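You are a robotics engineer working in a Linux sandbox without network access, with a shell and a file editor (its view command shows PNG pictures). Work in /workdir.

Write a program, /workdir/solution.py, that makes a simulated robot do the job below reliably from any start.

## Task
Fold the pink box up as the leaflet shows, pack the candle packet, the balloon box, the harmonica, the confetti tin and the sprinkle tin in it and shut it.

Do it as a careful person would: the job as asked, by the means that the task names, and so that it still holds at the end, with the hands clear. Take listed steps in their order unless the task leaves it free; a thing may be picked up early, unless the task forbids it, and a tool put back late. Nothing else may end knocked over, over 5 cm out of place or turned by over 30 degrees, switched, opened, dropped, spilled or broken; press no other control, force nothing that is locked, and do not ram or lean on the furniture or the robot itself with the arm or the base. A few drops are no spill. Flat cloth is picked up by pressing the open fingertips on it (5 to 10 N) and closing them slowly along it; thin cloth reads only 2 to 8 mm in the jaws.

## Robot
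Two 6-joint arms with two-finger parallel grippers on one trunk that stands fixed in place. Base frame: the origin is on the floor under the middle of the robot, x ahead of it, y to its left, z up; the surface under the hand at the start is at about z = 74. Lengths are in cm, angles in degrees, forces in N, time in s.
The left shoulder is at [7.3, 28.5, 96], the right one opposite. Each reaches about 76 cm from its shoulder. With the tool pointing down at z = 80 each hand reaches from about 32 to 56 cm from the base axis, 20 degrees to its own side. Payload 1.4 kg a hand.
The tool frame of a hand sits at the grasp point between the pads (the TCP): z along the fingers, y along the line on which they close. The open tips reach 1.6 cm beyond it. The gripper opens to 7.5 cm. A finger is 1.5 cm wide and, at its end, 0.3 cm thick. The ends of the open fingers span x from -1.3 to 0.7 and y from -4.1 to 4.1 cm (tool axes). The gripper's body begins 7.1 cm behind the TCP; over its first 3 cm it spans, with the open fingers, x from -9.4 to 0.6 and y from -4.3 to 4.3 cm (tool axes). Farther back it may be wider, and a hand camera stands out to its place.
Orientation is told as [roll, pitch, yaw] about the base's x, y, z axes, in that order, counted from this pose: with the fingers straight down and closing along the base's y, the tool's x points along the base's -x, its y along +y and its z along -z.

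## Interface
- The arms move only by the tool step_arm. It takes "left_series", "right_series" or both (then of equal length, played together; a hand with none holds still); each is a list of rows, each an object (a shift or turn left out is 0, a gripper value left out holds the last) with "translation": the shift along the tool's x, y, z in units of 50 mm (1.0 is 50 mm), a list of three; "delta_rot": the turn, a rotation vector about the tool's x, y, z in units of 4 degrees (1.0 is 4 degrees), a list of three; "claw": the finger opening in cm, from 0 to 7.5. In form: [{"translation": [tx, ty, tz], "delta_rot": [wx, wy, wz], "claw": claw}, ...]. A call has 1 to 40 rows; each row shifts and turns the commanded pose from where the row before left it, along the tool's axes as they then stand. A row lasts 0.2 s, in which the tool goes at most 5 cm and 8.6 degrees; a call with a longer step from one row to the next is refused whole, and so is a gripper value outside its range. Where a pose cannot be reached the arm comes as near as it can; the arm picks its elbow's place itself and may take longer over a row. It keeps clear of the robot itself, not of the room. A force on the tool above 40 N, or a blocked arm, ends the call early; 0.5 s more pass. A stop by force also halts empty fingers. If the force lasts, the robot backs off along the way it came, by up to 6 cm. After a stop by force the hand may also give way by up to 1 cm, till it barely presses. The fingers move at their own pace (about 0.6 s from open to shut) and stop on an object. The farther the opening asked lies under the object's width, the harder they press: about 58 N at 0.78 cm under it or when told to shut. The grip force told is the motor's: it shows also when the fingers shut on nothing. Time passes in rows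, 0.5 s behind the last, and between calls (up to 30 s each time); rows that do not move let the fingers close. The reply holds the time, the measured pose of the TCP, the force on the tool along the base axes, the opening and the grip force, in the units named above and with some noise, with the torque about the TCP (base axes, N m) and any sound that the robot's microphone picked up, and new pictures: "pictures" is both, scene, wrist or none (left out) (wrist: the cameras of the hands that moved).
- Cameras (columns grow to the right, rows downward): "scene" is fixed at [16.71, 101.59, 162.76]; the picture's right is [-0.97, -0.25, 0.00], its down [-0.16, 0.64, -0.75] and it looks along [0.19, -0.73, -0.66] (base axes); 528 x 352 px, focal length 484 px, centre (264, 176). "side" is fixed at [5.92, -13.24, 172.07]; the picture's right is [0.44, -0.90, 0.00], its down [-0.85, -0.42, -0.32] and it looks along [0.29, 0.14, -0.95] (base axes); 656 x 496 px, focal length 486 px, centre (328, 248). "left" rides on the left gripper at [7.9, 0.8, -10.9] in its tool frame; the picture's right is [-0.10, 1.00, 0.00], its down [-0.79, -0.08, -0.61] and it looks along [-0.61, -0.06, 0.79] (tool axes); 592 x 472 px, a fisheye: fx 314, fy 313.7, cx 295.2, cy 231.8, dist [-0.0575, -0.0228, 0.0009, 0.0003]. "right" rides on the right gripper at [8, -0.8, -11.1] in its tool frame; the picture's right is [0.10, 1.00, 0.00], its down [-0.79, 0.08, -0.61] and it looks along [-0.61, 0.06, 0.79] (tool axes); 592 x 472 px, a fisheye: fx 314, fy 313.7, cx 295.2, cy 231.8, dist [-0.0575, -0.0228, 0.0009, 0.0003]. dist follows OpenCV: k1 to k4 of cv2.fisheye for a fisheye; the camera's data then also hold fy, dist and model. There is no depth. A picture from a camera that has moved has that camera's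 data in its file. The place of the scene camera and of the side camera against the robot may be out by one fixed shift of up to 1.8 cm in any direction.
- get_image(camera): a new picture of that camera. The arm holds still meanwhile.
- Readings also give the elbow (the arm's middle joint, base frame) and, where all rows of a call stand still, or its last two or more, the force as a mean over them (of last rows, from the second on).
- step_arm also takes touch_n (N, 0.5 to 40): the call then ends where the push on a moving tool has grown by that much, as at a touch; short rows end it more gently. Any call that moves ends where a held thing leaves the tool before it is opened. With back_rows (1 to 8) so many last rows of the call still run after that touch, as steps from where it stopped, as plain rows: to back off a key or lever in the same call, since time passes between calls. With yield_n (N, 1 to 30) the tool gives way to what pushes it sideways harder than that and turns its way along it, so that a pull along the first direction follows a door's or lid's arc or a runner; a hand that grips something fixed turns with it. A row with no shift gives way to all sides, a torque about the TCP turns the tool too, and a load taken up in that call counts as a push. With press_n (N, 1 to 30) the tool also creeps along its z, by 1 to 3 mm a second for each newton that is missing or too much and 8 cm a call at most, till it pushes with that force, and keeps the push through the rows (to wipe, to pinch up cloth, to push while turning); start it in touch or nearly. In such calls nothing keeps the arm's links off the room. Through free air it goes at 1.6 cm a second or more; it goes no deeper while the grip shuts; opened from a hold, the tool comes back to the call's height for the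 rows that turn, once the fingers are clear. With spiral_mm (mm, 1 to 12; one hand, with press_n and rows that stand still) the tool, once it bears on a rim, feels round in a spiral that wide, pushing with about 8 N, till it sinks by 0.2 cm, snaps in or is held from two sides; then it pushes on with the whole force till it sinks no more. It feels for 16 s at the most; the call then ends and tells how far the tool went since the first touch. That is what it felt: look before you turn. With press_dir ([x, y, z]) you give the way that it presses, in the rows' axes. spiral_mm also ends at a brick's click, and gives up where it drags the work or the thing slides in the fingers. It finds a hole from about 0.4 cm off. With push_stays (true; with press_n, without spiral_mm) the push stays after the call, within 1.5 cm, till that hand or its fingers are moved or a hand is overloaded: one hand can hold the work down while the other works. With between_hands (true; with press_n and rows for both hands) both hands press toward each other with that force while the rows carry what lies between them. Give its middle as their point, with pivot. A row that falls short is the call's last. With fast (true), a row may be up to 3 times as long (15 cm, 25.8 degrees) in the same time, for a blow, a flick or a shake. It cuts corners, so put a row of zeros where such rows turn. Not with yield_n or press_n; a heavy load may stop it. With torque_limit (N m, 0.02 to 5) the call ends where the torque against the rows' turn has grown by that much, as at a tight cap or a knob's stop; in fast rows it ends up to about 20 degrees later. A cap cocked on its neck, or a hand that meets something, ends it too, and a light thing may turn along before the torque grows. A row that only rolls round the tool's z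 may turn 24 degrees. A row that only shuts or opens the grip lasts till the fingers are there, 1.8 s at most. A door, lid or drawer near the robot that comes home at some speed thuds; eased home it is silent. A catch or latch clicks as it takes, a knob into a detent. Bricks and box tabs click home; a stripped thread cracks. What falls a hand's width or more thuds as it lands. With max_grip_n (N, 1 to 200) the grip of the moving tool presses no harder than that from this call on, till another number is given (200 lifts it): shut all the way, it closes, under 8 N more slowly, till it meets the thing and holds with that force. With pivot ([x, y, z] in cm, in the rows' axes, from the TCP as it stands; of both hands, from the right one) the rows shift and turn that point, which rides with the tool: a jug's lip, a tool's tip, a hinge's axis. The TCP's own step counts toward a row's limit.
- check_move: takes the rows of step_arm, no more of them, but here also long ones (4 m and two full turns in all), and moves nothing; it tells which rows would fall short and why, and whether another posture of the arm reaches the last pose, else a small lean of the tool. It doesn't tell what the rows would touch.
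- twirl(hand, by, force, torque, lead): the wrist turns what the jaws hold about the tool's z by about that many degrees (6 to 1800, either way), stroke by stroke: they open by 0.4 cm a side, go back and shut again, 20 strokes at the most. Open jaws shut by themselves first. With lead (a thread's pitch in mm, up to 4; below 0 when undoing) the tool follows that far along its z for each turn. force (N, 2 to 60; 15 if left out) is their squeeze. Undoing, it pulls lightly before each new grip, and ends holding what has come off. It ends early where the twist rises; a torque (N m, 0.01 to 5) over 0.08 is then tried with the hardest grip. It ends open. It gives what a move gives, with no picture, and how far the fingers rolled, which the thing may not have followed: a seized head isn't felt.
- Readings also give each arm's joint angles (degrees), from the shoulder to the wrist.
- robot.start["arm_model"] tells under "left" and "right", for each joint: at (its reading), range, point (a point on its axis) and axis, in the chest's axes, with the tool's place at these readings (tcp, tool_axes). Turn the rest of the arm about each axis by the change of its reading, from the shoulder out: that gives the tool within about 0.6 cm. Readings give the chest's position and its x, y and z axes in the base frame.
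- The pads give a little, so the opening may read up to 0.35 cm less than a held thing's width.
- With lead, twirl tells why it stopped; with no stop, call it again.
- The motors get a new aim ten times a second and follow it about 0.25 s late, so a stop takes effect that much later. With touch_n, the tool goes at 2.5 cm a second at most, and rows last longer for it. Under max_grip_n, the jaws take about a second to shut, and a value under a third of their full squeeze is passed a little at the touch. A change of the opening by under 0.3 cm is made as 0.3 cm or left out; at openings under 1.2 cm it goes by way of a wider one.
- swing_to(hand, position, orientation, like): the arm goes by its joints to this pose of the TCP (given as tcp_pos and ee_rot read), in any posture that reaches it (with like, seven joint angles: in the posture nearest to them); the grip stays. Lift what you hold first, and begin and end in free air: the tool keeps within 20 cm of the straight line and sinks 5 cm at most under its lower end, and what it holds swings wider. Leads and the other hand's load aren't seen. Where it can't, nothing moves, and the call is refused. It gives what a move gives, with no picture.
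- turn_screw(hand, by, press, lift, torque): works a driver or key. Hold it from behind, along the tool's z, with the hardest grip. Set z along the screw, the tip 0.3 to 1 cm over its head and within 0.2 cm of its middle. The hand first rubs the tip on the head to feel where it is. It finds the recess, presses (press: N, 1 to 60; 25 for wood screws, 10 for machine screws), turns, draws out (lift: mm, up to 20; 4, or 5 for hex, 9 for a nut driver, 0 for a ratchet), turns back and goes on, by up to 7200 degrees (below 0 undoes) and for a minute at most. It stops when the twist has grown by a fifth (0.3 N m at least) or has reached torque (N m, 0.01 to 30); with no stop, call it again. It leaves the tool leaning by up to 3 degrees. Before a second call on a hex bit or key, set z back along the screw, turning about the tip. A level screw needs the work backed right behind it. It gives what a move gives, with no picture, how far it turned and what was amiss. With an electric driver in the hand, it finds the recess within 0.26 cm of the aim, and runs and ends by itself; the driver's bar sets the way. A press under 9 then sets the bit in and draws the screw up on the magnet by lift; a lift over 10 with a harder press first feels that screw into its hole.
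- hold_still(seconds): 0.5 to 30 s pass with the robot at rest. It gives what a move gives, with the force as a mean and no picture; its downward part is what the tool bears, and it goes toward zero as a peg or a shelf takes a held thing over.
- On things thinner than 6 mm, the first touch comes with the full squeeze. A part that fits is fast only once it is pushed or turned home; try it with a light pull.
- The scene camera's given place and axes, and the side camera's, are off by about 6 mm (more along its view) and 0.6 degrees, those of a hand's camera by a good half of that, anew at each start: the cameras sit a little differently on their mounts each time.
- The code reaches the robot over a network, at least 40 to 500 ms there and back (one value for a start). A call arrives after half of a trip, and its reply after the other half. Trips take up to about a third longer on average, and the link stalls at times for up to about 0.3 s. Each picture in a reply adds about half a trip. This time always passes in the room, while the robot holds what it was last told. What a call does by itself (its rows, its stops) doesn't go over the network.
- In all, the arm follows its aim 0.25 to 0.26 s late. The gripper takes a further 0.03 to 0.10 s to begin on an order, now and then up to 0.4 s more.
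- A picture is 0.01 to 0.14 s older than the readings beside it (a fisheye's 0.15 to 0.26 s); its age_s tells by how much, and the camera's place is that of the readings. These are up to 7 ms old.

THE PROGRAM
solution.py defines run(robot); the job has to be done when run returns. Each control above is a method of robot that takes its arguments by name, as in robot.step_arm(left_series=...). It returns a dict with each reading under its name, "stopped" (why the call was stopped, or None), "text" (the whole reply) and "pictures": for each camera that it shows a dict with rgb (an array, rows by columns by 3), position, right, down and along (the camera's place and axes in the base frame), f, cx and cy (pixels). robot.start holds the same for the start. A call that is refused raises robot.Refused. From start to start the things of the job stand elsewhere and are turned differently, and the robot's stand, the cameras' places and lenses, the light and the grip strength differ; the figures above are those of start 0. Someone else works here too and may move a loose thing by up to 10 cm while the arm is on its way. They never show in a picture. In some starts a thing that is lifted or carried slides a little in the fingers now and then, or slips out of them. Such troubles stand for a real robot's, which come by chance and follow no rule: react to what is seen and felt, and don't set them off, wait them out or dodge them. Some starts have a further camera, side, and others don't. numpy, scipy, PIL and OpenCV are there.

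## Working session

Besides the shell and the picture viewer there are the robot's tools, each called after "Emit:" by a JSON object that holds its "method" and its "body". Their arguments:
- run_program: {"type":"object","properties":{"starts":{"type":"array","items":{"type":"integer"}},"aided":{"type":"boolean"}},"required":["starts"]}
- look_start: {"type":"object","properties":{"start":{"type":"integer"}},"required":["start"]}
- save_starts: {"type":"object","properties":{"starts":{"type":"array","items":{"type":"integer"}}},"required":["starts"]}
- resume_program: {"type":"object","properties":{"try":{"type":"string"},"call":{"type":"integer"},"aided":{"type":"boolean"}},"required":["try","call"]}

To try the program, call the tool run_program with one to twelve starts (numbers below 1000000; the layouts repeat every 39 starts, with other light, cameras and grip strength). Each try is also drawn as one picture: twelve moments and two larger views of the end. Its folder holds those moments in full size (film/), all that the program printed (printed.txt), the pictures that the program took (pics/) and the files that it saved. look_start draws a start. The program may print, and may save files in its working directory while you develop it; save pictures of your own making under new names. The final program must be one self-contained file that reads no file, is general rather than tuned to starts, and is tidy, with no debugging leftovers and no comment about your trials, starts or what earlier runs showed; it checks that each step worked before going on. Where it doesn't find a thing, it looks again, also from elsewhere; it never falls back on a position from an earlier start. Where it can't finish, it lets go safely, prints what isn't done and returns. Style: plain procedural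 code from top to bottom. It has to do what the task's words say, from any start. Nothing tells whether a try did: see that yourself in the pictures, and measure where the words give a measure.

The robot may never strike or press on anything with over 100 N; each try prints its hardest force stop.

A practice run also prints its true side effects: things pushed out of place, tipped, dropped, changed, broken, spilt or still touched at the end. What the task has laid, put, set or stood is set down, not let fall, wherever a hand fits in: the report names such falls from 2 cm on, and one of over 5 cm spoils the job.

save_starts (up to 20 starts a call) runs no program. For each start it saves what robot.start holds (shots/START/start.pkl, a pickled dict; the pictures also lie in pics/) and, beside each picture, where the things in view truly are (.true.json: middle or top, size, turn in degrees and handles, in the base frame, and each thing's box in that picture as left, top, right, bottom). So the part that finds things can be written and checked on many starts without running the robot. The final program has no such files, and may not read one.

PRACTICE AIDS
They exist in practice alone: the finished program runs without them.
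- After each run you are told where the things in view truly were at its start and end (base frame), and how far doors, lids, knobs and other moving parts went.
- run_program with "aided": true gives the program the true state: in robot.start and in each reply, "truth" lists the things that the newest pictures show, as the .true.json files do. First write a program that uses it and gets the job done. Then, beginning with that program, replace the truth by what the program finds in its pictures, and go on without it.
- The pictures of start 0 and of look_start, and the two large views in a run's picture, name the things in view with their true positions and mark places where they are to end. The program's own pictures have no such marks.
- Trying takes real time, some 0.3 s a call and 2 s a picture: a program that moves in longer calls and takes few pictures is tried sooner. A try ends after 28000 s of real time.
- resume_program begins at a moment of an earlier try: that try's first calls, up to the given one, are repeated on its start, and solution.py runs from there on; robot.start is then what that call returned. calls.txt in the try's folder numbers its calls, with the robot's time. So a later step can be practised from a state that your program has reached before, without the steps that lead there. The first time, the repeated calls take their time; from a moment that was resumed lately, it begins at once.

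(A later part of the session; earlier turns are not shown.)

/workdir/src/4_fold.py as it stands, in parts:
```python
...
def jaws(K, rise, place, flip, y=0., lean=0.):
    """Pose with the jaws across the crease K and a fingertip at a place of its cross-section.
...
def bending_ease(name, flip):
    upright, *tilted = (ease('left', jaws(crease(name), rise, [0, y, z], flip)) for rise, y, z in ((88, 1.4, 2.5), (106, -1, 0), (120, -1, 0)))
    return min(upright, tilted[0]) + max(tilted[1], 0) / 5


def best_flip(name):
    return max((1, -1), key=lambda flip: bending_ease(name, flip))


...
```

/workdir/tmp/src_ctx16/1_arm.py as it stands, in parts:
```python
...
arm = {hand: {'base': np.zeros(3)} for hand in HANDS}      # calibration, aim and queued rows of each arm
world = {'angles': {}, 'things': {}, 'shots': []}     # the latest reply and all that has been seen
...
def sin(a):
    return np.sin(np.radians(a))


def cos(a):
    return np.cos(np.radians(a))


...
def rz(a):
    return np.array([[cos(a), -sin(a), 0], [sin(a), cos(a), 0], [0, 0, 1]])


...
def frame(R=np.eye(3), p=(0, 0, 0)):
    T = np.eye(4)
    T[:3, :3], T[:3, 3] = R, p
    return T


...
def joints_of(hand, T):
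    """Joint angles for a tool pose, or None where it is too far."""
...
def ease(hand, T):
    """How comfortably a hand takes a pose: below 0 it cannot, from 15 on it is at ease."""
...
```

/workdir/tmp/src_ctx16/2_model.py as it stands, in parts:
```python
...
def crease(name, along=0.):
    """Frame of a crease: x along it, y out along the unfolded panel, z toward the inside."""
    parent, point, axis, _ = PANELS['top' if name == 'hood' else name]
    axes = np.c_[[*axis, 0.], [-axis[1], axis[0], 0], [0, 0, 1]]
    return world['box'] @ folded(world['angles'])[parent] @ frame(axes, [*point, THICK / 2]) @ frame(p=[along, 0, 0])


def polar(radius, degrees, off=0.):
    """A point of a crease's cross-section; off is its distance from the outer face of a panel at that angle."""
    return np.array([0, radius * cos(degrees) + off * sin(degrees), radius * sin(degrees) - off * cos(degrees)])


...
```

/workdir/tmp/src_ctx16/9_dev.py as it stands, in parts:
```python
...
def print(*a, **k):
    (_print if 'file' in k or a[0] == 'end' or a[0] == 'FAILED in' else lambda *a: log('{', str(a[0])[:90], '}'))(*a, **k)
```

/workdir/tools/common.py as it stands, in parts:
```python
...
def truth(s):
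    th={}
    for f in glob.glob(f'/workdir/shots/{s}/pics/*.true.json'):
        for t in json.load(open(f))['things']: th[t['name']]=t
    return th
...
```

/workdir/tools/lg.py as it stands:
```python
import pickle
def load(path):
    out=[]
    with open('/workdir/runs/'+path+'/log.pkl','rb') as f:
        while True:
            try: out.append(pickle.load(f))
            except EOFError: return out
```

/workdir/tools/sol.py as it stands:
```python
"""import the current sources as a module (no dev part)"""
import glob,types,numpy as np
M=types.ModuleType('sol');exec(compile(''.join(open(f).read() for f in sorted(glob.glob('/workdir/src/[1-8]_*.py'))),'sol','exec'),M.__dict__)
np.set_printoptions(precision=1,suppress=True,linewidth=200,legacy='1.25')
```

```bash
cd /workdir && grep -n "" runs/130_start144/trace.txt | cut -c1-200 | sed -n 1,140p
```

```text
1:
2:PREPARE 0: c c c c c c c c c c scan_table 
3:CLEAR_WAY 47: move_thing(harmonica) (con0.4 har0.4 spr0.6 can0.5) (bal0.7 har0.6) 
4:RAISE_SIDES 62: [64 @52,8/-31] [66 sL=2] prise(sideL) [73 sL=10] stroke(sideL) >48 [76 sL=17] stroke(sideL) >59 [79 sL=24] stroke(sideL) >70 [82 sL=29 @54,7/-31] carry(sideL) { moving the box: the l
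5:FAILED folding the sideL ['raise_sides', 'bend', 'insist'] recover 
```

```bash
cd /workdir && sed -n 4p runs/130_start144/trace.txt | fold -w 220; ls runs/130_start144 | head -50; python tools/w.py 130_start144 60 130 sL sR hands | cut -c1-220 | head -80
```

```text
RAISE_SIDES 62: [64 @52,8/-31] [66 sL=2] prise(sideL) [73 sL=10] stroke(sideL) >48 [76 sL=17] stroke(sideL) >59 [79 sL=24] stroke(sideL) >70 [82 sL=29 @54,7/-31] carry(sideL) { moving the box: the left hand cannot reach 
its aim } recover [94 @55,7/-28 e0.9 again] [96 @56,7/-29 e0.6] [98 sL=30 @56,7/-28 e0.6] stroke(sideL) { folding the sideL: the left hand cannot reach its aim } recover [109 sL=29] stroke(sideL) >66 [112 sL=30 @57,7/-28
] stroke(sideL) >63 [115 sL=30 @58,7/-27] stroke(sideL) <STOP 117 stopped in row 7 (left hand): the force on the tool passed its limit a> { folding the sideL: stopped in row 7 (left hand): the force on the tool passed it
s limit at } recover [124 @58,6/-25] [126 sL=30] stroke(sideL) <STOP 128 stopped in row 12 (left hand): the force on the tool passed its limit > { folding the sideL: stopped in row 12 (left hand): the force on the tool p
assed its limit a } recover [135 @62,5/-23] [139 sL=29] stroke(sideL) >47 [142 sL=29] stroke(sideL) >47 [145 sL=30] stroke(sideL) >48 [148 sL=30] stroke(sideL) >48 [151 sL=30] stroke(sideL) >48 [154 sL=29] stroke(sideL) 
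>47 [157 sL=30] stroke(sideL) >48 [160 sL=29 e0.6] stroke(sideL) >47 [163 sL=30] stroke(sideL) >48 [166 sL=30] stroke(sideL) >48 [169 sL=30] stroke(sideL) >48 [172 sL=30 e0.6] stroke(sideL) >48 [175 sL=30 @62,6/-23] stro
ke(sideL) >48 [178 sL=29] stroke(sideL) >47 [181 sL=30 @62,5/-23] stroke(sideL) >48 [184 sL=29 @62,6/-23] stroke(sideL) >47 [187 sL=30 @62,5/-23 e0.6] stroke(sideL) >48 [190 sL=29 @62,6/-23] stroke(sideL) >47 [193 sL=30]
 stroke(sideL) >48 [196 sL=30] 
109_stroke.ck
112_stroke.ck
115_stroke.ck
126_stroke.ck
139_stroke.ck
142_stroke.ck
145_stroke.ck
148_stroke.ck
151_stroke.ck
154_stroke.ck
157_stroke.ck
160_stroke.ck
163_stroke.ck
166_stroke.ck
169_stroke.ck
172_stroke.ck
175_stroke.ck
178_stroke.ck
181_stroke.ck
184_stroke.ck
187_stroke.ck
190_stroke.ck
193_stroke.ck
33_scan_table.ck
47_move_thing.ck
66_prise.ck
73_stroke.ck
76_stroke.ck
79_stroke.ck
98_stroke.ck
calls.txt
clear_way.ck
film
film.png
log.pkl
pics
prepare.ck
printed.txt
solution.py
trace.txt
60 sL=0 @52.2,7.9/-31  
62 sL=0 @52.2,7.9/-31  
63 sL=0 @52.2,7.9/-31  
65 sL=0 @52.2,7.9/-31  
67 sL=0 @52.2,7.9/-31  
68 sL=0 @52.2,7.9/-31  
69 sL=0 @52.2,7.9/-31  
70 sL=0 @52.1,8.1/-31  
71 sL=9 @52.1,8.0/-31  
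72 sL=9 @52.1,8.0/-31  
74 sL=9 @52.1,8.0/-31  
75 sL=17 @52.1,8.0/-31  
77 sL=17 @52.1,8.0/-31  
78 sL=24 @52.1,8.1/-31  
80 sL=24 @52.1,8.1/-31  
81 sL=29 @54.0,7.5/-30  
83 sL=29 @54.0,7.5/-30  
85 sL=38 @55.7,7.2/-28  
86 sL=29 @55.7,7.2/-28  
87 sL=29 @55.7,7.2/-28  
88 sL=29 @55.7,7.2/-28  
89 sL=29 @55.7,7.2/-28  
90 sL=29 @55.7,7.2/-28  
91 sL=29 @55.7,7.2/-28  
93 sL=29 @55.7,7.2/-28  
95 sL=29 @55.7,7.2/-28  
97 sL=29 @55.7,7.2/-28  
99 sL=29 @55.7,7.2/-28  
100 sL=29 @55.7,7.2/-28  
101 sL=29 @55.7,7.2/-28  
102 sL=29 @55.7,7.2/-28  
103 sL=29 @55.7,7.2/-28  
104 sL=29 @55.7,7.2/-28  
105 sL=29 @55.7,7.2/-28  
106 sL=29 @55.7,7.2/-28  
108 sL=29 @55.7,7.2/-28  
110 sL=29 @55.7,7.2/-28  
111 sL=30 @57.0,6.9/-27  
113 sL=30 @57.0,6.9/-27  
114 sL=29 @57.7,6.8/-26  
116 sL=29 @57.7,6.8/-26  
117 sL=34 @58.1,6.6/-25  hand): the force on the tool passed i 
118 sL=30 @58.2,6.5/-25  
119 sL=30 @58.2,6.5/-25  
120 sL=30 @58.2,6.5/-25  
121 sL=30 @58.2,6.5/-25  
122 sL=30 @58.2,6.5/-25  
123 sL=30 @58.2,6.5/-25  
125 sL=30 @58.2,6.5/-25  
127 sL=30 @58.2,6.5/-25  
128 sL=30 @60.1,5.9/-24 t hand): the force on the tool passed  
129 sL=28 @61.6,5.4/-23  
130 sL=28 @61.6,5.4/-23  
```

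```bash
cd /workdir && cat tools/sol.py && sed -n 1,119p src/2_model.py && sed -n 80,95p runs/130_start144/calls.txt | cut -c1-200
```

```text
"""import the current sources as a module (no dev part)"""
import glob,types,numpy as np
M=types.ModuleType('sol');exec(compile(''.join(open(f).read() for f in sorted(glob.glob('/workdir/src/[1-8]_*.py'))),'sol','exec'),M.__dict__)
np.set_printoptions(precision=1,suppress=True,linewidth=200,legacy='1.25')


# ---------------------------------------------------------------- the box

THICK = .26
WALL = 3.92


def mirrored(half):
    return half + [(-x, y) for x, y in half[::-1]]


# Each panel of the flat blank: the panel it hangs on, a point and the direction of its crease, its outline.
PANELS = {
    'base': (None, (0, 0), (1, 0), mirrored([(9.65, -6.65), (9.65, 6.65)])),
    'front': ('base', (0, -6.65), (-1, 0), mirrored([(9.75, -6.65), (9.75, -10.57)])),
    'top': ('front', (0, -10.57), (-1, 0), mirrored([(9.35, -10.57), (9.35, -11.24)])),
    'inner': ('top', (0, -11.24), (-1, 0),
              mirrored([(9.34, -11.24), (9.06, -14.92), (7.05, -14.92), (6.85, -15.23), (3.76, -15.23), (3.56, -14.92)])),
    'back': ('base', (0, 6.65), (1, 0), mirrored([(9.59, 6.65), (9.59, 10.57)])),
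    'lid': ('back', (0, 10.57), (1, 0), mirrored([(9.2, 10.57), (9.2, 22.89)])),
    'flap': ('lid', (0, 22.89), (1, 0), mirrored([(8.6, 22.89), (7.46, 25.88)]))}
for sx, end in ((-1, 'L'), (1, 'R')):
    for name, parent, point, axis, outline in (
            ('side', 'base', (sx * 9.65, 0), (0, -sx), [(9.65, -6.33), (13.52, -6.33), (13.52, 6.33), (9.65, 6.33)]),
            ('front ear', 'side' + end, (sx * 11.6, -6.33), (-1, 0),
             [(9.95, -6.33), (9.95, -11.33), (12.35, -11.33), (13.33, -9.36), (13.33, -6.33)]),
            ('back ear', 'side' + end, (sx * 11.6, 6.33), (1, 0), [(9.92, 6.33), (13.33, 6.33), (13.33, 8.94), (12.33, 10.94), (9.92, 10.94)]),
            ('wing', 'lid', (sx * 9.22, 17.5), (0, -sx), [(9.2, 11.05), (10.3, 11.6), (11.42, 12.94), (12.22, 14.6), (12.22, 21.), (9.2, 22.17)])):
        PANELS[name + end] = (parent, point, axis, [(sx * x, y) for x, y in outline])


LOCKED = {'front': 89, 'top': 90, 'inner': 89, 'sideL': 89, 'sideR': 89, 'front earL': 90, 'front earR': 90}


def angle(name):
    """How far a crease is folded; the hood is the wall top and the inner wall taken as one panel."""
    if name == 'hood':
        _, y, z = polar(.67, angle('top')) + polar(3.71, angle('top') + angle('inner'))
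        return atan(z, y)
    return world['angles'].get(name, 0.)


def folded(angles):
    """For each panel the pose that takes it from the flat blank to its place, in the box's frame."""
    poses = {'base': np.eye(4)}
    for name, (parent, point, axis, _) in list(PANELS.items())[1:]:
        pivot = (*point, THICK / 2)
        poses[name] = poses[parent] @ at(turn(np.array([*axis, 0]) * angles.get(name, 0.)), pivot, pivot)
    return poses


def crease(name, along=0.):
    """Frame of a crease: x along it, y out along the unfolded panel, z toward the inside."""
    parent, point, axis, _ = PANELS['top' if name == 'hood' else name]
    axes = np.c_[[*axis, 0.], [-axis[1], axis[0], 0], [0, 0, 1]]
    return world['box'] @ folded(world['angles'])[parent] @ frame(axes, [*point, THICK / 2]) @ frame(p=[along, 0, 0])


def polar(radius, degrees, off=0.):
    """A point of a crease's cross-section; off is its distance from the outer face of a panel at that angle."""
    return np.array([0, radius * cos(degrees) + off * sin(degrees), radius * sin(degrees) - off * cos(degrees)])


def outline_points(outline, spacing):
    """Points round an outline, anticlockwise, its corners among them."""
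    corners = np.array(outline)
    if cv2.contourArea(corners.astype(np.float32), oriented=True) < 0:
        corners = corners[::-1]
    return np.concatenate([np.linspace(a, b, max(1, int(np.linalg.norm(b - a) / spacing)), endpoint=False)
                           for a, b in zip(corners, np.roll(corners, -1, 0))])


def at_height(points, z):
    return np.c_[points, np.full(len(points), z)]


def panel_at(points):
    """The number of the panel at points of the flat blank, or -1."""
    cells = np.clip(20 * points[:, :2] + 600.5, 0, 1199).astype(int)
    return PLAN[cells[:, 1], cells[:, 0]]


def placed(poses, points, owner):
    """Points of the flat blank, each taken along with its panel."""
    return np.einsum('nij,n...j->n...i', poses[owner, :3], np.insert(points, 3, 1, -1))


def make_strips():
    """The narrow faces all round the panels, and the two slots, cut into short strips: corners, normal and panel of each."""
    strips = []
    for k, (_, _, _, outline) in enumerate(PANELS.values()):
        rim = outline_points(outline, .45)
        for a, b in zip(rim, np.roll(rim, -1, 0)):
            normal = np.array([b[1] - a[1], a[0] - b[0], 0]) / np.linalg.norm(b - a)
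            strips.append(([(*a, 0), (*b, 0), (*b, THICK), (*a, THICK)], normal, k))
    for sx in (-1, 1):
        quads = [[(x, -5.75), (x + .365, -5.75), (x + .365, -6.2), (x, -6.2)] for x in np.linspace(3.5, 7.15, 10, endpoint=False)]
        for quad in quads + [np.roll(quads[k], 1, 0) for k in (0, 0, -1, -1)]:
            strips.append((at_height(np.array(quad) * [sx, 1], THICK), (0, 0, 1), 0))
    return map(np.array, zip(*strips))


PLAN = np.full((1200, 1200), -1, np.int16)
for number, panel in enumerate(PANELS.values()):
    cv2.fillPoly(PLAN, [np.round(20 * np.array(panel[3]) + 600).astype(np.int32)], number)
STRIPS, FACING, OWNER = make_strips()
TUCKED = (FACING[:, 2] > 0) | np.isin(OWNER, [k for k, name in enumerate(PANELS) if name.startswith('front ear')])
CUT = (panel_at(STRIPS.mean(1) + .08 * FACING) < 0) | (FACING[:, 2] > 0)


def card_points(box=None):
    """Points all over the box as it now stands."""
    points = []
    for name, T in folded(world['angles']).items():
        rim = outline_points(PANELS[name][3], 1.2)
        shares = (1, .66, .33) if name == 'lid' else (1,)
        points += [put(T, at_height(rim.mean(0) + s * (rim - rim.mean(0)), THICK)) for s in shares]
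    return put(world['box'] if box is None else box, np.concatenate(points))
80 227.3 s step_arm
81 232.4 s step_arm
82 232.7 s get_image
83 237.1 s step_arm
84 237.3 s get_image
85 240.9 s step_arm
86 243.6 s step_arm
87 244.6 s swing_to
88 245.5 s swing_to
89 249.9 s step_arm
90 251.1 s step_arm
91 255.3 s step_arm
92 255.6 s get_image
93 257.3 s step_arm
94 257.6 s get_image
95 262.1 s step_arm
```

```bash
cd /workdir && cat src/9_dev.py && cat tools/build.py && cat tools/common.py
```

```text
# ================================================================ DEV ONLY
import pickle, os, time, traceback
np.set_printoptions(precision=1, suppress=True, linewidth=200, legacy='1.25')
NAME = {'sideL': 'left side', 'sideR': 'right side', 'front earL': 'left front ear', 'front earR': 'right front ear', 'back earL': 'left back ear',
        'back earR': 'right back ear', 'front': 'front wall', 'top': 'wall top', 'inner': 'inner wall', 'back': 'back wall', 'lid': 'lid',
        'flap': 'lid flap', 'wingL': 'left lid wing', 'wingR': 'right lid wing'}
SHORT = {n: n.replace('front ear', 'fe').replace('back ear', 'be').replace('side', 's').replace('wing', 'w').replace('front', 'fr').replace('inner', 'in') for n in NAME}


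class Rec:
    def __init__(s, r):
        s.angles = {}; s.r, s.start, s.Refused, s.n, s.f, s.truth = r, r.start, r.Refused, 0, open('log.pkl', 'wb'), r.start.get('truth')

    def note(s, *what):
        pickle.dump(what, s.f); s.f.flush()

    def __getattr__(s, name):
        def call(**k):
            rep = getattr(s.r, name)(**k); s.n += 1
            s.truth = rep.get('truth') or s.truth
            s.angles.update(true_angles())
            s.note('call', s.n, name, k, {a: b for a, b in rep.items() if a != 'pictures'})
            if rep.get('heard'): log(f"<{rep['heard']}>")
            if rep.get('stopped'): log(f"<STOP {s.n} {rep['stopped'][:70]}>")
            return rep
        return call


def log(*a):
    print(*a, end=' ', file=LOG, flush=True)


def truth():
    return {t['name'].replace('pink box ', ''): t for t in robot.truth or []}


def true_box():
    b = truth().get('pink box')
    return b and frame(rz(b['yaw']), [*b['centre'][:2], TABLE])


def true_angles():
    t = truth()
    return {n: t[m]['now'] for n, m in NAME.items() if m in t}


def snap(kind, hand, names, picture, **more):
    robot.note(kind, robot.n, hand, names, dict(eye=eye(hand), tool=where(hand), box=world['box'].copy(), angles=dict(world['angles']), claw=opening(hand),
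               other=where(other(hand)), other_claw=opening(other(hand)), gauge=world.get('gauge'), truth=robot.truth, lens=arm[hand]['lens'], step=world.get('step'), **more))


def true_look(hand, *names, **k):
    send()
    picture = take(hand); snap('look', hand, names, picture)
    if true_box() is not None:
        world['box'] = world['gauge'] @ true_box()
    world['angles'].update(robot.angles)
    names = [k for m in names for k in (('top',) if m == 'hood' else (m,))]; b = truth().get('pink box')
    log(f"[{robot.n}", *[f"{SHORT[k]}={true_angles()[k]:.0f}" if k in true_angles() else SHORT[k] + '?' for k in names],
        '?' if not b else '@%.0f,%.0f/%.0f' % (*b['centre'][:2], b['yaw']) + (f" tilt{b['tilt']}" if b['tilt'] > 1 else '') + ']')


_look, _take = look, take
def take(hand):
    picture = _take(hand)
    if 'looking' in world: snap('look', hand, world['looking'][0], picture, real=1, or_else=world['looking'][1])
    return picture


def look(hand, *names, or_else=()):
    world['looking'] = names, or_else; send(); n = robot.n
    try: picture = _look(hand, *names, or_else=or_else)
    except Trouble: log('[LOST', *world['quality'], ']'); raise
    finally: del world['looking']
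    world.setdefault('gauge', np.eye(4)); t = true_angles(); B = true_box(); names = [('top' if m == 'hood' else m) for m in names]; o = []
    for k in PANELS:
        off = k in t and abs(t[k] - angle(k)) > (3 if k in names else 9)
        if k in names or off: o.append(f'{SHORT[k]}={angle(k):.0f}' + (f'({t[k]:.0f})' if off else ''))
    e = 0 if B is None else np.linalg.norm((world['gauge'] @ B - world['box'])[:2, 3]); h, m = world['quality']
    place = '@%.0f,%.0f/%.0f' % (*world['box'][:2, 3], yaw_of(world['box']))
    o += [place] * (place != world.get('told')) + ['e%.1f' % e] * int(e > .55) + [f'q{h}/{m}'] * int(h < 2 * m) + ['again'] * (robot.n > n + 1); world['told'] = place
    if o: log(f'[{robot.n}', ' '.join(o) + ']')
    return picture


def true_find_blank():
    world['box'] = true_box(); world['places'] = [world['box']]
    x = world['box'][0, 3]; world['lane'] = float(max(min(x + 3, 40), 37, x - 10.5))


_calibrate = calibrate
def calibrate():
    _calibrate()
    if true_box() is not None: world['gauge'] = world['box'] @ inv(true_box())
    log('c')


_note_things = note_things
def note_things(picture, hand):
    snap('things', hand, (), picture) if 'box' in world else None
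    before = dict(world['things']); r = _note_things(picture, hand); t = truth()
    if world['step'] != 'prepare':
        log('(' + ' '.join(f"{n[:3]}" + ('' if n not in t else '%.1f' % np.linalg.norm(world['things'][n][:2, 3] - put(world.get('gauge', np.eye(4)), t[n]['centre'])[:2])) for n in r) + ')')
    return r


WATCHING = []
def traced(fn):
    def wrap(*a, **k):
        log(fn.__name__ + ('' if not a or not isinstance(a[0], str) else '(' + a[0] + ')'))
        on = fn.__name__ in WATCH
        if not DRY and not any(arm[h]['rows'] for h in HANDS) and fn.__name__ not in ('swing', 'recover'): save(f'{robot.n}_{fn.__name__}')
        if on: WATCHING.append(fn.__name__)
        try: r = fn(*a, **k)
        finally:
            if on: WATCHING.pop()
        if isinstance(r, float): log(f'>{r:.0f}')
        return r
    wrap.__name__ = fn.__name__
    return wrap


_send = send
def send(*a, **k):
    hands = [h for h in HANDS if arm[h]['rows']]
    if not (WATCHING and hands) or DRY: return _send(*a, **k)
    _send(*a, **k); h = hands[0]; robot.get_image(camera=SPY or h); t = true_angles(); b = truth().get('pink box'); n = world['now']
    B = world['gauge'] @ true_box() if b else world['box']
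    log(f"\n  <{robot.n}", *[f"{SHORT[k]}={t[k]:.0f}" for k in SHOW if k in t], '' if not b else '@%.1f,%.1f/%.0f t%d' % (*b['centre'][:2], b['yaw'], b['tilt']),
        h[0], put(inv(B) @ where(h), [0, 0, 1.6]), 'F', -np.round(B[:3, :3].T @ n[h + '_contact_force']), 'w%.1f>' % n[h + '_grip_width'])


for _n in 'shut_lid prise stroke carry sweep_ear anchor crease_front hold_front stand_near_side stand_far_side regrip_front lid_is_shut roll_hood squeeze_front catch_tabs press_home hold_side free_side tuck_ear lift_lid stand_lid push_lid recover swing move_thing scan_table hook_front'.split():
    if _n in globals(): globals()[_n] = traced(globals()[_n])


def save(name):
    pickle.dump((arm, {**world, 'now': {k: v for k, v in world['now'].items() if k != 'pictures'}}, robot.n), open(name + '.ck', 'wb'))


def restore(path):
    a, w, robot.n = pickle.load(open('/workdir/runs/' + path + '.ck', 'rb'))
    arm.update(a); world.update(w)
    for h in HANDS: arm[h].setdefault('base', np.zeros(3))
    if 'table' in world and 'near' not in world: world['near'], world['far'] = table_edges()
    if 'left_tcp_pos' in robot.start: world['now'] = robot.start


def run(the_robot):
    global robot, LOG
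    LOG = open('trace.txt', 'w'); robot = Rec(the_robot); steps = STEPS
    names = [s.__name__ for s in STEPS]
    if RESUME:
        restore(RESUME); tag = RESUME.split('/')[1]
        steps = STEPS[names.index(tag) + 1:] if tag in names else ([first] if 'first' in globals() else []) + STEPS[names.index(world['step']) + ('first' in globals()):]
    try:
        for step in steps:
            world['step'] = step.__name__; log(f'\n{step.__name__.upper()} {robot.n}:'); step(); send(); save(step.__name__)
            if step.__name__ == UNTIL: break
        print('end', robot.n, {SHORT[k]: round(v) for k, v in world['angles'].items()})
    except (Trouble, Unfinished) as why:
        log('\nFAILED', why, [f.name for f in traceback.extract_tb(why.__traceback__)][1:]); print('FAILED in', world['step'], robot.n, str(why)[:100])
        if not DRY: recover()
DRY = False
_print = print
def print(*a, **k):
    (_print if 'file' in k or a[0] == 'end' or a[0] == 'FAILED in' else lambda *a: log('{', str(a[0])[:90], '}'))(*a, **k)
"""build.py [final] [resume=RUN/STEP] [until=STEP] [true=look,find_blank] [extra=file]"""
import sys,glob
o=dict(a.split('=') if '=' in a else (a,1) for a in sys.argv[1:])
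s=''.join(open(f).read() for f in sorted(glob.glob('/workdir/src/[1-8]_*.py')))
if 'final' not in o:
    s+=open('/workdir/src/9_dev.py').read()+f"RESUME={o.get('resume')!r};UNTIL={o.get('until')!r};WATCH={o.get('watch','').split(',')!r};SPY={o.get('spy')!r};SHOW={o.get('show','front,top,inner,sideL,sideR').replace('_',' ').split(',')!r}\n"
    for n in filter(None,o.get('true','').split(',')): s+=f'{n}=true_{n}\n'
    if 'extra' in o: s+=open(o['extra']).read()
open('/workdir/solution.py','w').write(s)
import json,pickle,glob,numpy as np,cv2
from PIL import Image
def truth(s):
    th={}
    for f in glob.glob(f'/workdir/shots/{s}/pics/*.true.json'):
        for t in json.load(open(f))['things']: th[t['name']]=t
    return th
def start(s): return pickle.load(open(f'/workdir/shots/{s}/start.pkl','rb'))
def project(pic,P):
    P=np.asarray(P,float); d=P-np.array(pic['position'])
    x=d@np.array(pic['right']);y=d@np.array(pic['down']);z=d@np.array(pic['along'])
    if pic.get('model')=='fisheye':
        r=np.hypot(x,y)+1e-9; t=np.arctan2(r,z); k=pic['dist']
        td=t*(1+k[0]*t**2+k[1]*t**4+k[2]*t**6+k[3]*t**8)
        return np.stack([pic['cx']+pic['f']*td*x/r,pic['cy']+pic['fy']*td*y/r],-1)
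    return np.stack([pic['cx']+pic['f']*x/z,pic['cy']+pic['f']*y/z],-1)
def ortho(pic,c,yaw,xr,yr,ppc,z):
    y=np.radians(yaw);R=np.array([[np.cos(y),-np.sin(y)],[np.sin(y),np.cos(y)]])
    u,v=np.meshgrid(np.arange(xr[0],xr[1],1/ppc),np.arange(yr[1],yr[0],-1/ppc))
    p=np.stack([u,v],-1)@R.T+np.array(c[:2])
    P=np.concatenate([p,np.full(u.shape+(1,),z)],-1)
    q=project(pic,P).astype(np.float32)
    return cv2.remap(pic['rgb'],q[...,0],q[...,1],cv2.INTER_CUBIC)
```

```bash
cd /workdir && cat > tmp/c1.py <<'EOF'
import sys,pickle; sys.path.insert(0,'tools')
from sol import *
a,w,n=pickle.load(open('runs/130_start144/79_stroke.ck','rb'))
M.arm.update(a); M.world.update(w)
print(w['near'],w['far'])
M.world['angles']['sideL']=29
def ev(x,y,yaw,rise,lean=0,along=0):
    M.world['box']=M.frame(M.rz(yaw),[x,y,74])
    claw=min(5.6,3.9*M.sin(max(rise-29,0))+2.6); deep=.7+claw*M.cos(rise)/M.sin(rise)/1.5
    o=[]
    for flip in (1,-1):
        T=M.jaws(M.crease('sideL',along),rise,M.polar(deep,rise,0),flip,0,lean)
        q=M.joints_of('left',T)
        o.append((round(M.ease('left',T),1),None if q is None else np.round(q)))
    print(x,y,yaw,rise,o)
ev(54,7.5,-31,62)
for x,y,yaw in((42,28,0),(44,27,0),(46,27,0),(48,20,0),(48,20,-15),(46,22,-15),(44,24,-15),(42,28,-15),(42,28,15),(44,15,0),(44,15,-30)):
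    ev(x,y,yaw,62)
ev(42,28,0,75)
ev(42,28,0,90)
EOF
python tmp/c1.py
```

```text
24.5 71.5
54 7.5 -31 62 [(15, array([ 17.,  27., 130.,  -5.,  83.,  77.])), (15, array([ 32.,  26., 133.,  -7.,  90., -89.]))]
42 28 0 62 [(-0.2, array([ -8.,  -2., 173., -19.,  86.,  83.])), (-0.7, array([ 25.,   1., 170., -16., 101., -68.]))]
44 27 0 62 [(6.2, array([ -3.,   2., 169., -19.,  89.,  87.])), (10.4, array([ 25.,   5., 165., -15., 101., -68.]))]
46 27 0 62 [(10.6, array([ -3.,   6., 164., -18.,  89.,  88.])), (14.4, array([ 22.,   8., 161., -15., 100., -70.]))]
48 20 0 62 [(13.0, array([ 17.,  11., 158., -15.,  98., 105.])), (15, array([ 36.,  16., 148.,  -7., 106., -58.]))]
48 20 -15 62 [(15, array([  3.,  12., 156., -15.,  85.,  80.])), (15, array([ 25.,  12., 156., -15.,  95., -81.]))]
46 22 -15 62 [(14.8, array([ -2.,   9., 160., -16.,  82.,  75.])), (12.9, array([ 23.,   7., 162., -17.,  94., -83.]))]
44 24 -15 62 [(11.0, array([ -9.,   6., 164., -15.,  79.,  69.])), (7.1, array([ 19.,   3., 168., -19.,  92., -87.]))]
42 28 -15 62 [(10.0, array([-23.,   4., 165., -12.,  73.,  55.])), (-2.8, array([  6.,  -3., 174., -18.,  86., -98.]))]
42 28 15 62 [(-2.8, array([ 13.,  -3., 172., -15., 103., 115.])), (9.4, array([ 36.,   8., 159.,  -6., 111., -43.]))]
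44 15 0 62 [(-3.2, array([ 34.,   8., 160., -12., 105., 121.])), (9.7, array([ 50.,  17., 145.,  -1., 111., -43.]))]
44 15 -30 62 [(15, array([  6.,  10., 158., -14.,  79.,  68.])), (12.6, array([ 29.,   7., 162., -18.,  90., -91.]))]
42 28 0 75 [(15, array([ -6.,   4., 159.,   3.,  89.,  84.])), (15, array([ 19.,   6., 156.,   4.,  95., -71.]))]
42 28 0 90 [(15, array([ -4.,  16., 142.,  22.,  90.,  86.])), (15, array([ 15.,  17., 140.,  22.,  90., -75.]))]
```

```bash
cd /workdir && cat tools/ed.py && cat > tmp/c2.py <<'EOF'
import sys,pickle; sys.path.insert(0,'tools')
from sol import *
import common
a,w,n=pickle.load(open('runs/130_start144/79_stroke.ck','rb'))
M.arm.update(a); M.world.update(w); M.world['angles']={}
for h in M.HANDS: M.arm[h]['base']=np.zeros(3)
for s in range(39):
    b=common.truth(s)['pink box']
    M.world['box']=M.frame(M.rz(b['yaw']),[*b['centre'][:2],74])
    e={n:round(M.bending_ease(n,M.best_flip(n)),1) for n in('sideL','sideR')}
    first=max(e,key=lambda n:e[n]+2*(n=='sideL'))
    print(s,np.round(b['centre'][:2]),round(b['yaw']),first,e[first],'LOW' if e[first]<16 else '', end=' | ' if s%2==0 else '\n')
EOF
python tmp/c2.py
```

```text
def sub(f,*pairs):
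    f='/workdir/src/'+f if '/' not in f else f
    s=open(f).read()
    for a,b in zip(pairs[::2],pairs[1::2]):
        assert s.count(a)==1,(f,a,s.count(a)); s=s.replace(a,b)
    open(f,'w').write(s)
def cut(f,a,b,new):
    """replace from marker a up to marker b"""
    f='/workdir/src/'+f if '/' not in f else f
    s=open(f).read();i=s.index(a);j=s.index(b,i+1) if b else len(s)
    open(f,'w').write(s[:i]+new+s[j:])
0 [39. 12.] -16 sideL 18.0  | 1 [54. 20.] 21 sideL 15.0 LOW
2 [54. 20.] 22 sideL 15.0 LOW | 3 [46. 26.] 29 sideL 18.0 
4 [44. 20.] -10 sideL 18.0  | 5 [33. 11.] 23 sideL 18.0 
6 [47. 13.] 3 sideL 16.5  | 7 [39. 16.] -24 sideL 18.0 
8 [50. 14.] 1 sideL 15.0 LOW | 9 [43. 14.] 13 sideL 18.0 
10 [42. 28.] -35 sideL 18.0  | 11 [52. 17.] 11 sideL 15.0 LOW
12 [41. 16.] 10 sideL 18.0  | 13 [36. 23.] 31 sideL 18.0 
14 [49. 18.] -3 sideL 16.8  | 15 [42. 34.] 8 sideL 18.0 
16 [39. 19.] 14 sideL 18.0  | 17 [46. 15.] 26 sideL 18.0 
18 [39. 25.] 3 sideL 18.0  | 19 [50. 17.] -7 sideL 16.1 
20 [37. 20.] 32 sideL 18.0  | 21 [50. 31.] -2 sideL 16.6 
22 [40. 13.] 6 sideL 18.0  | 23 [33. 10.] -7 sideR 18.0 
24 [43. 28.] -34 sideL 18.0  | 25 [43. 28.] -11 sideL 18.0 
26 [51. 25.] 16 sideL 15.9 LOW | 27 [52.  8.] -31 sideL 15.0 LOW
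28 [36. 16.] -14 sideL 18.0  | 29 [39.  8.] 23 sideL 18.0 
30 [36. 22.] 19 sideL 18.0  | 31 [53. 26.] -36 sideL 15.0 LOW
32 [44. 10.] 15 sideL 17.8  | 33 [46.  4.] -6 sideL 15.0 LOW
34 [48. 20.] 14 sideL 17.0  | 35 [41.  5.] 14 sideL 18.0 
36 [39. 13.] -30 sideL 18.0  | 37 [50. 18.] -9 sideL 15.8 LOW
38 [47. 13.] 0 sideL 16.5  | 
```

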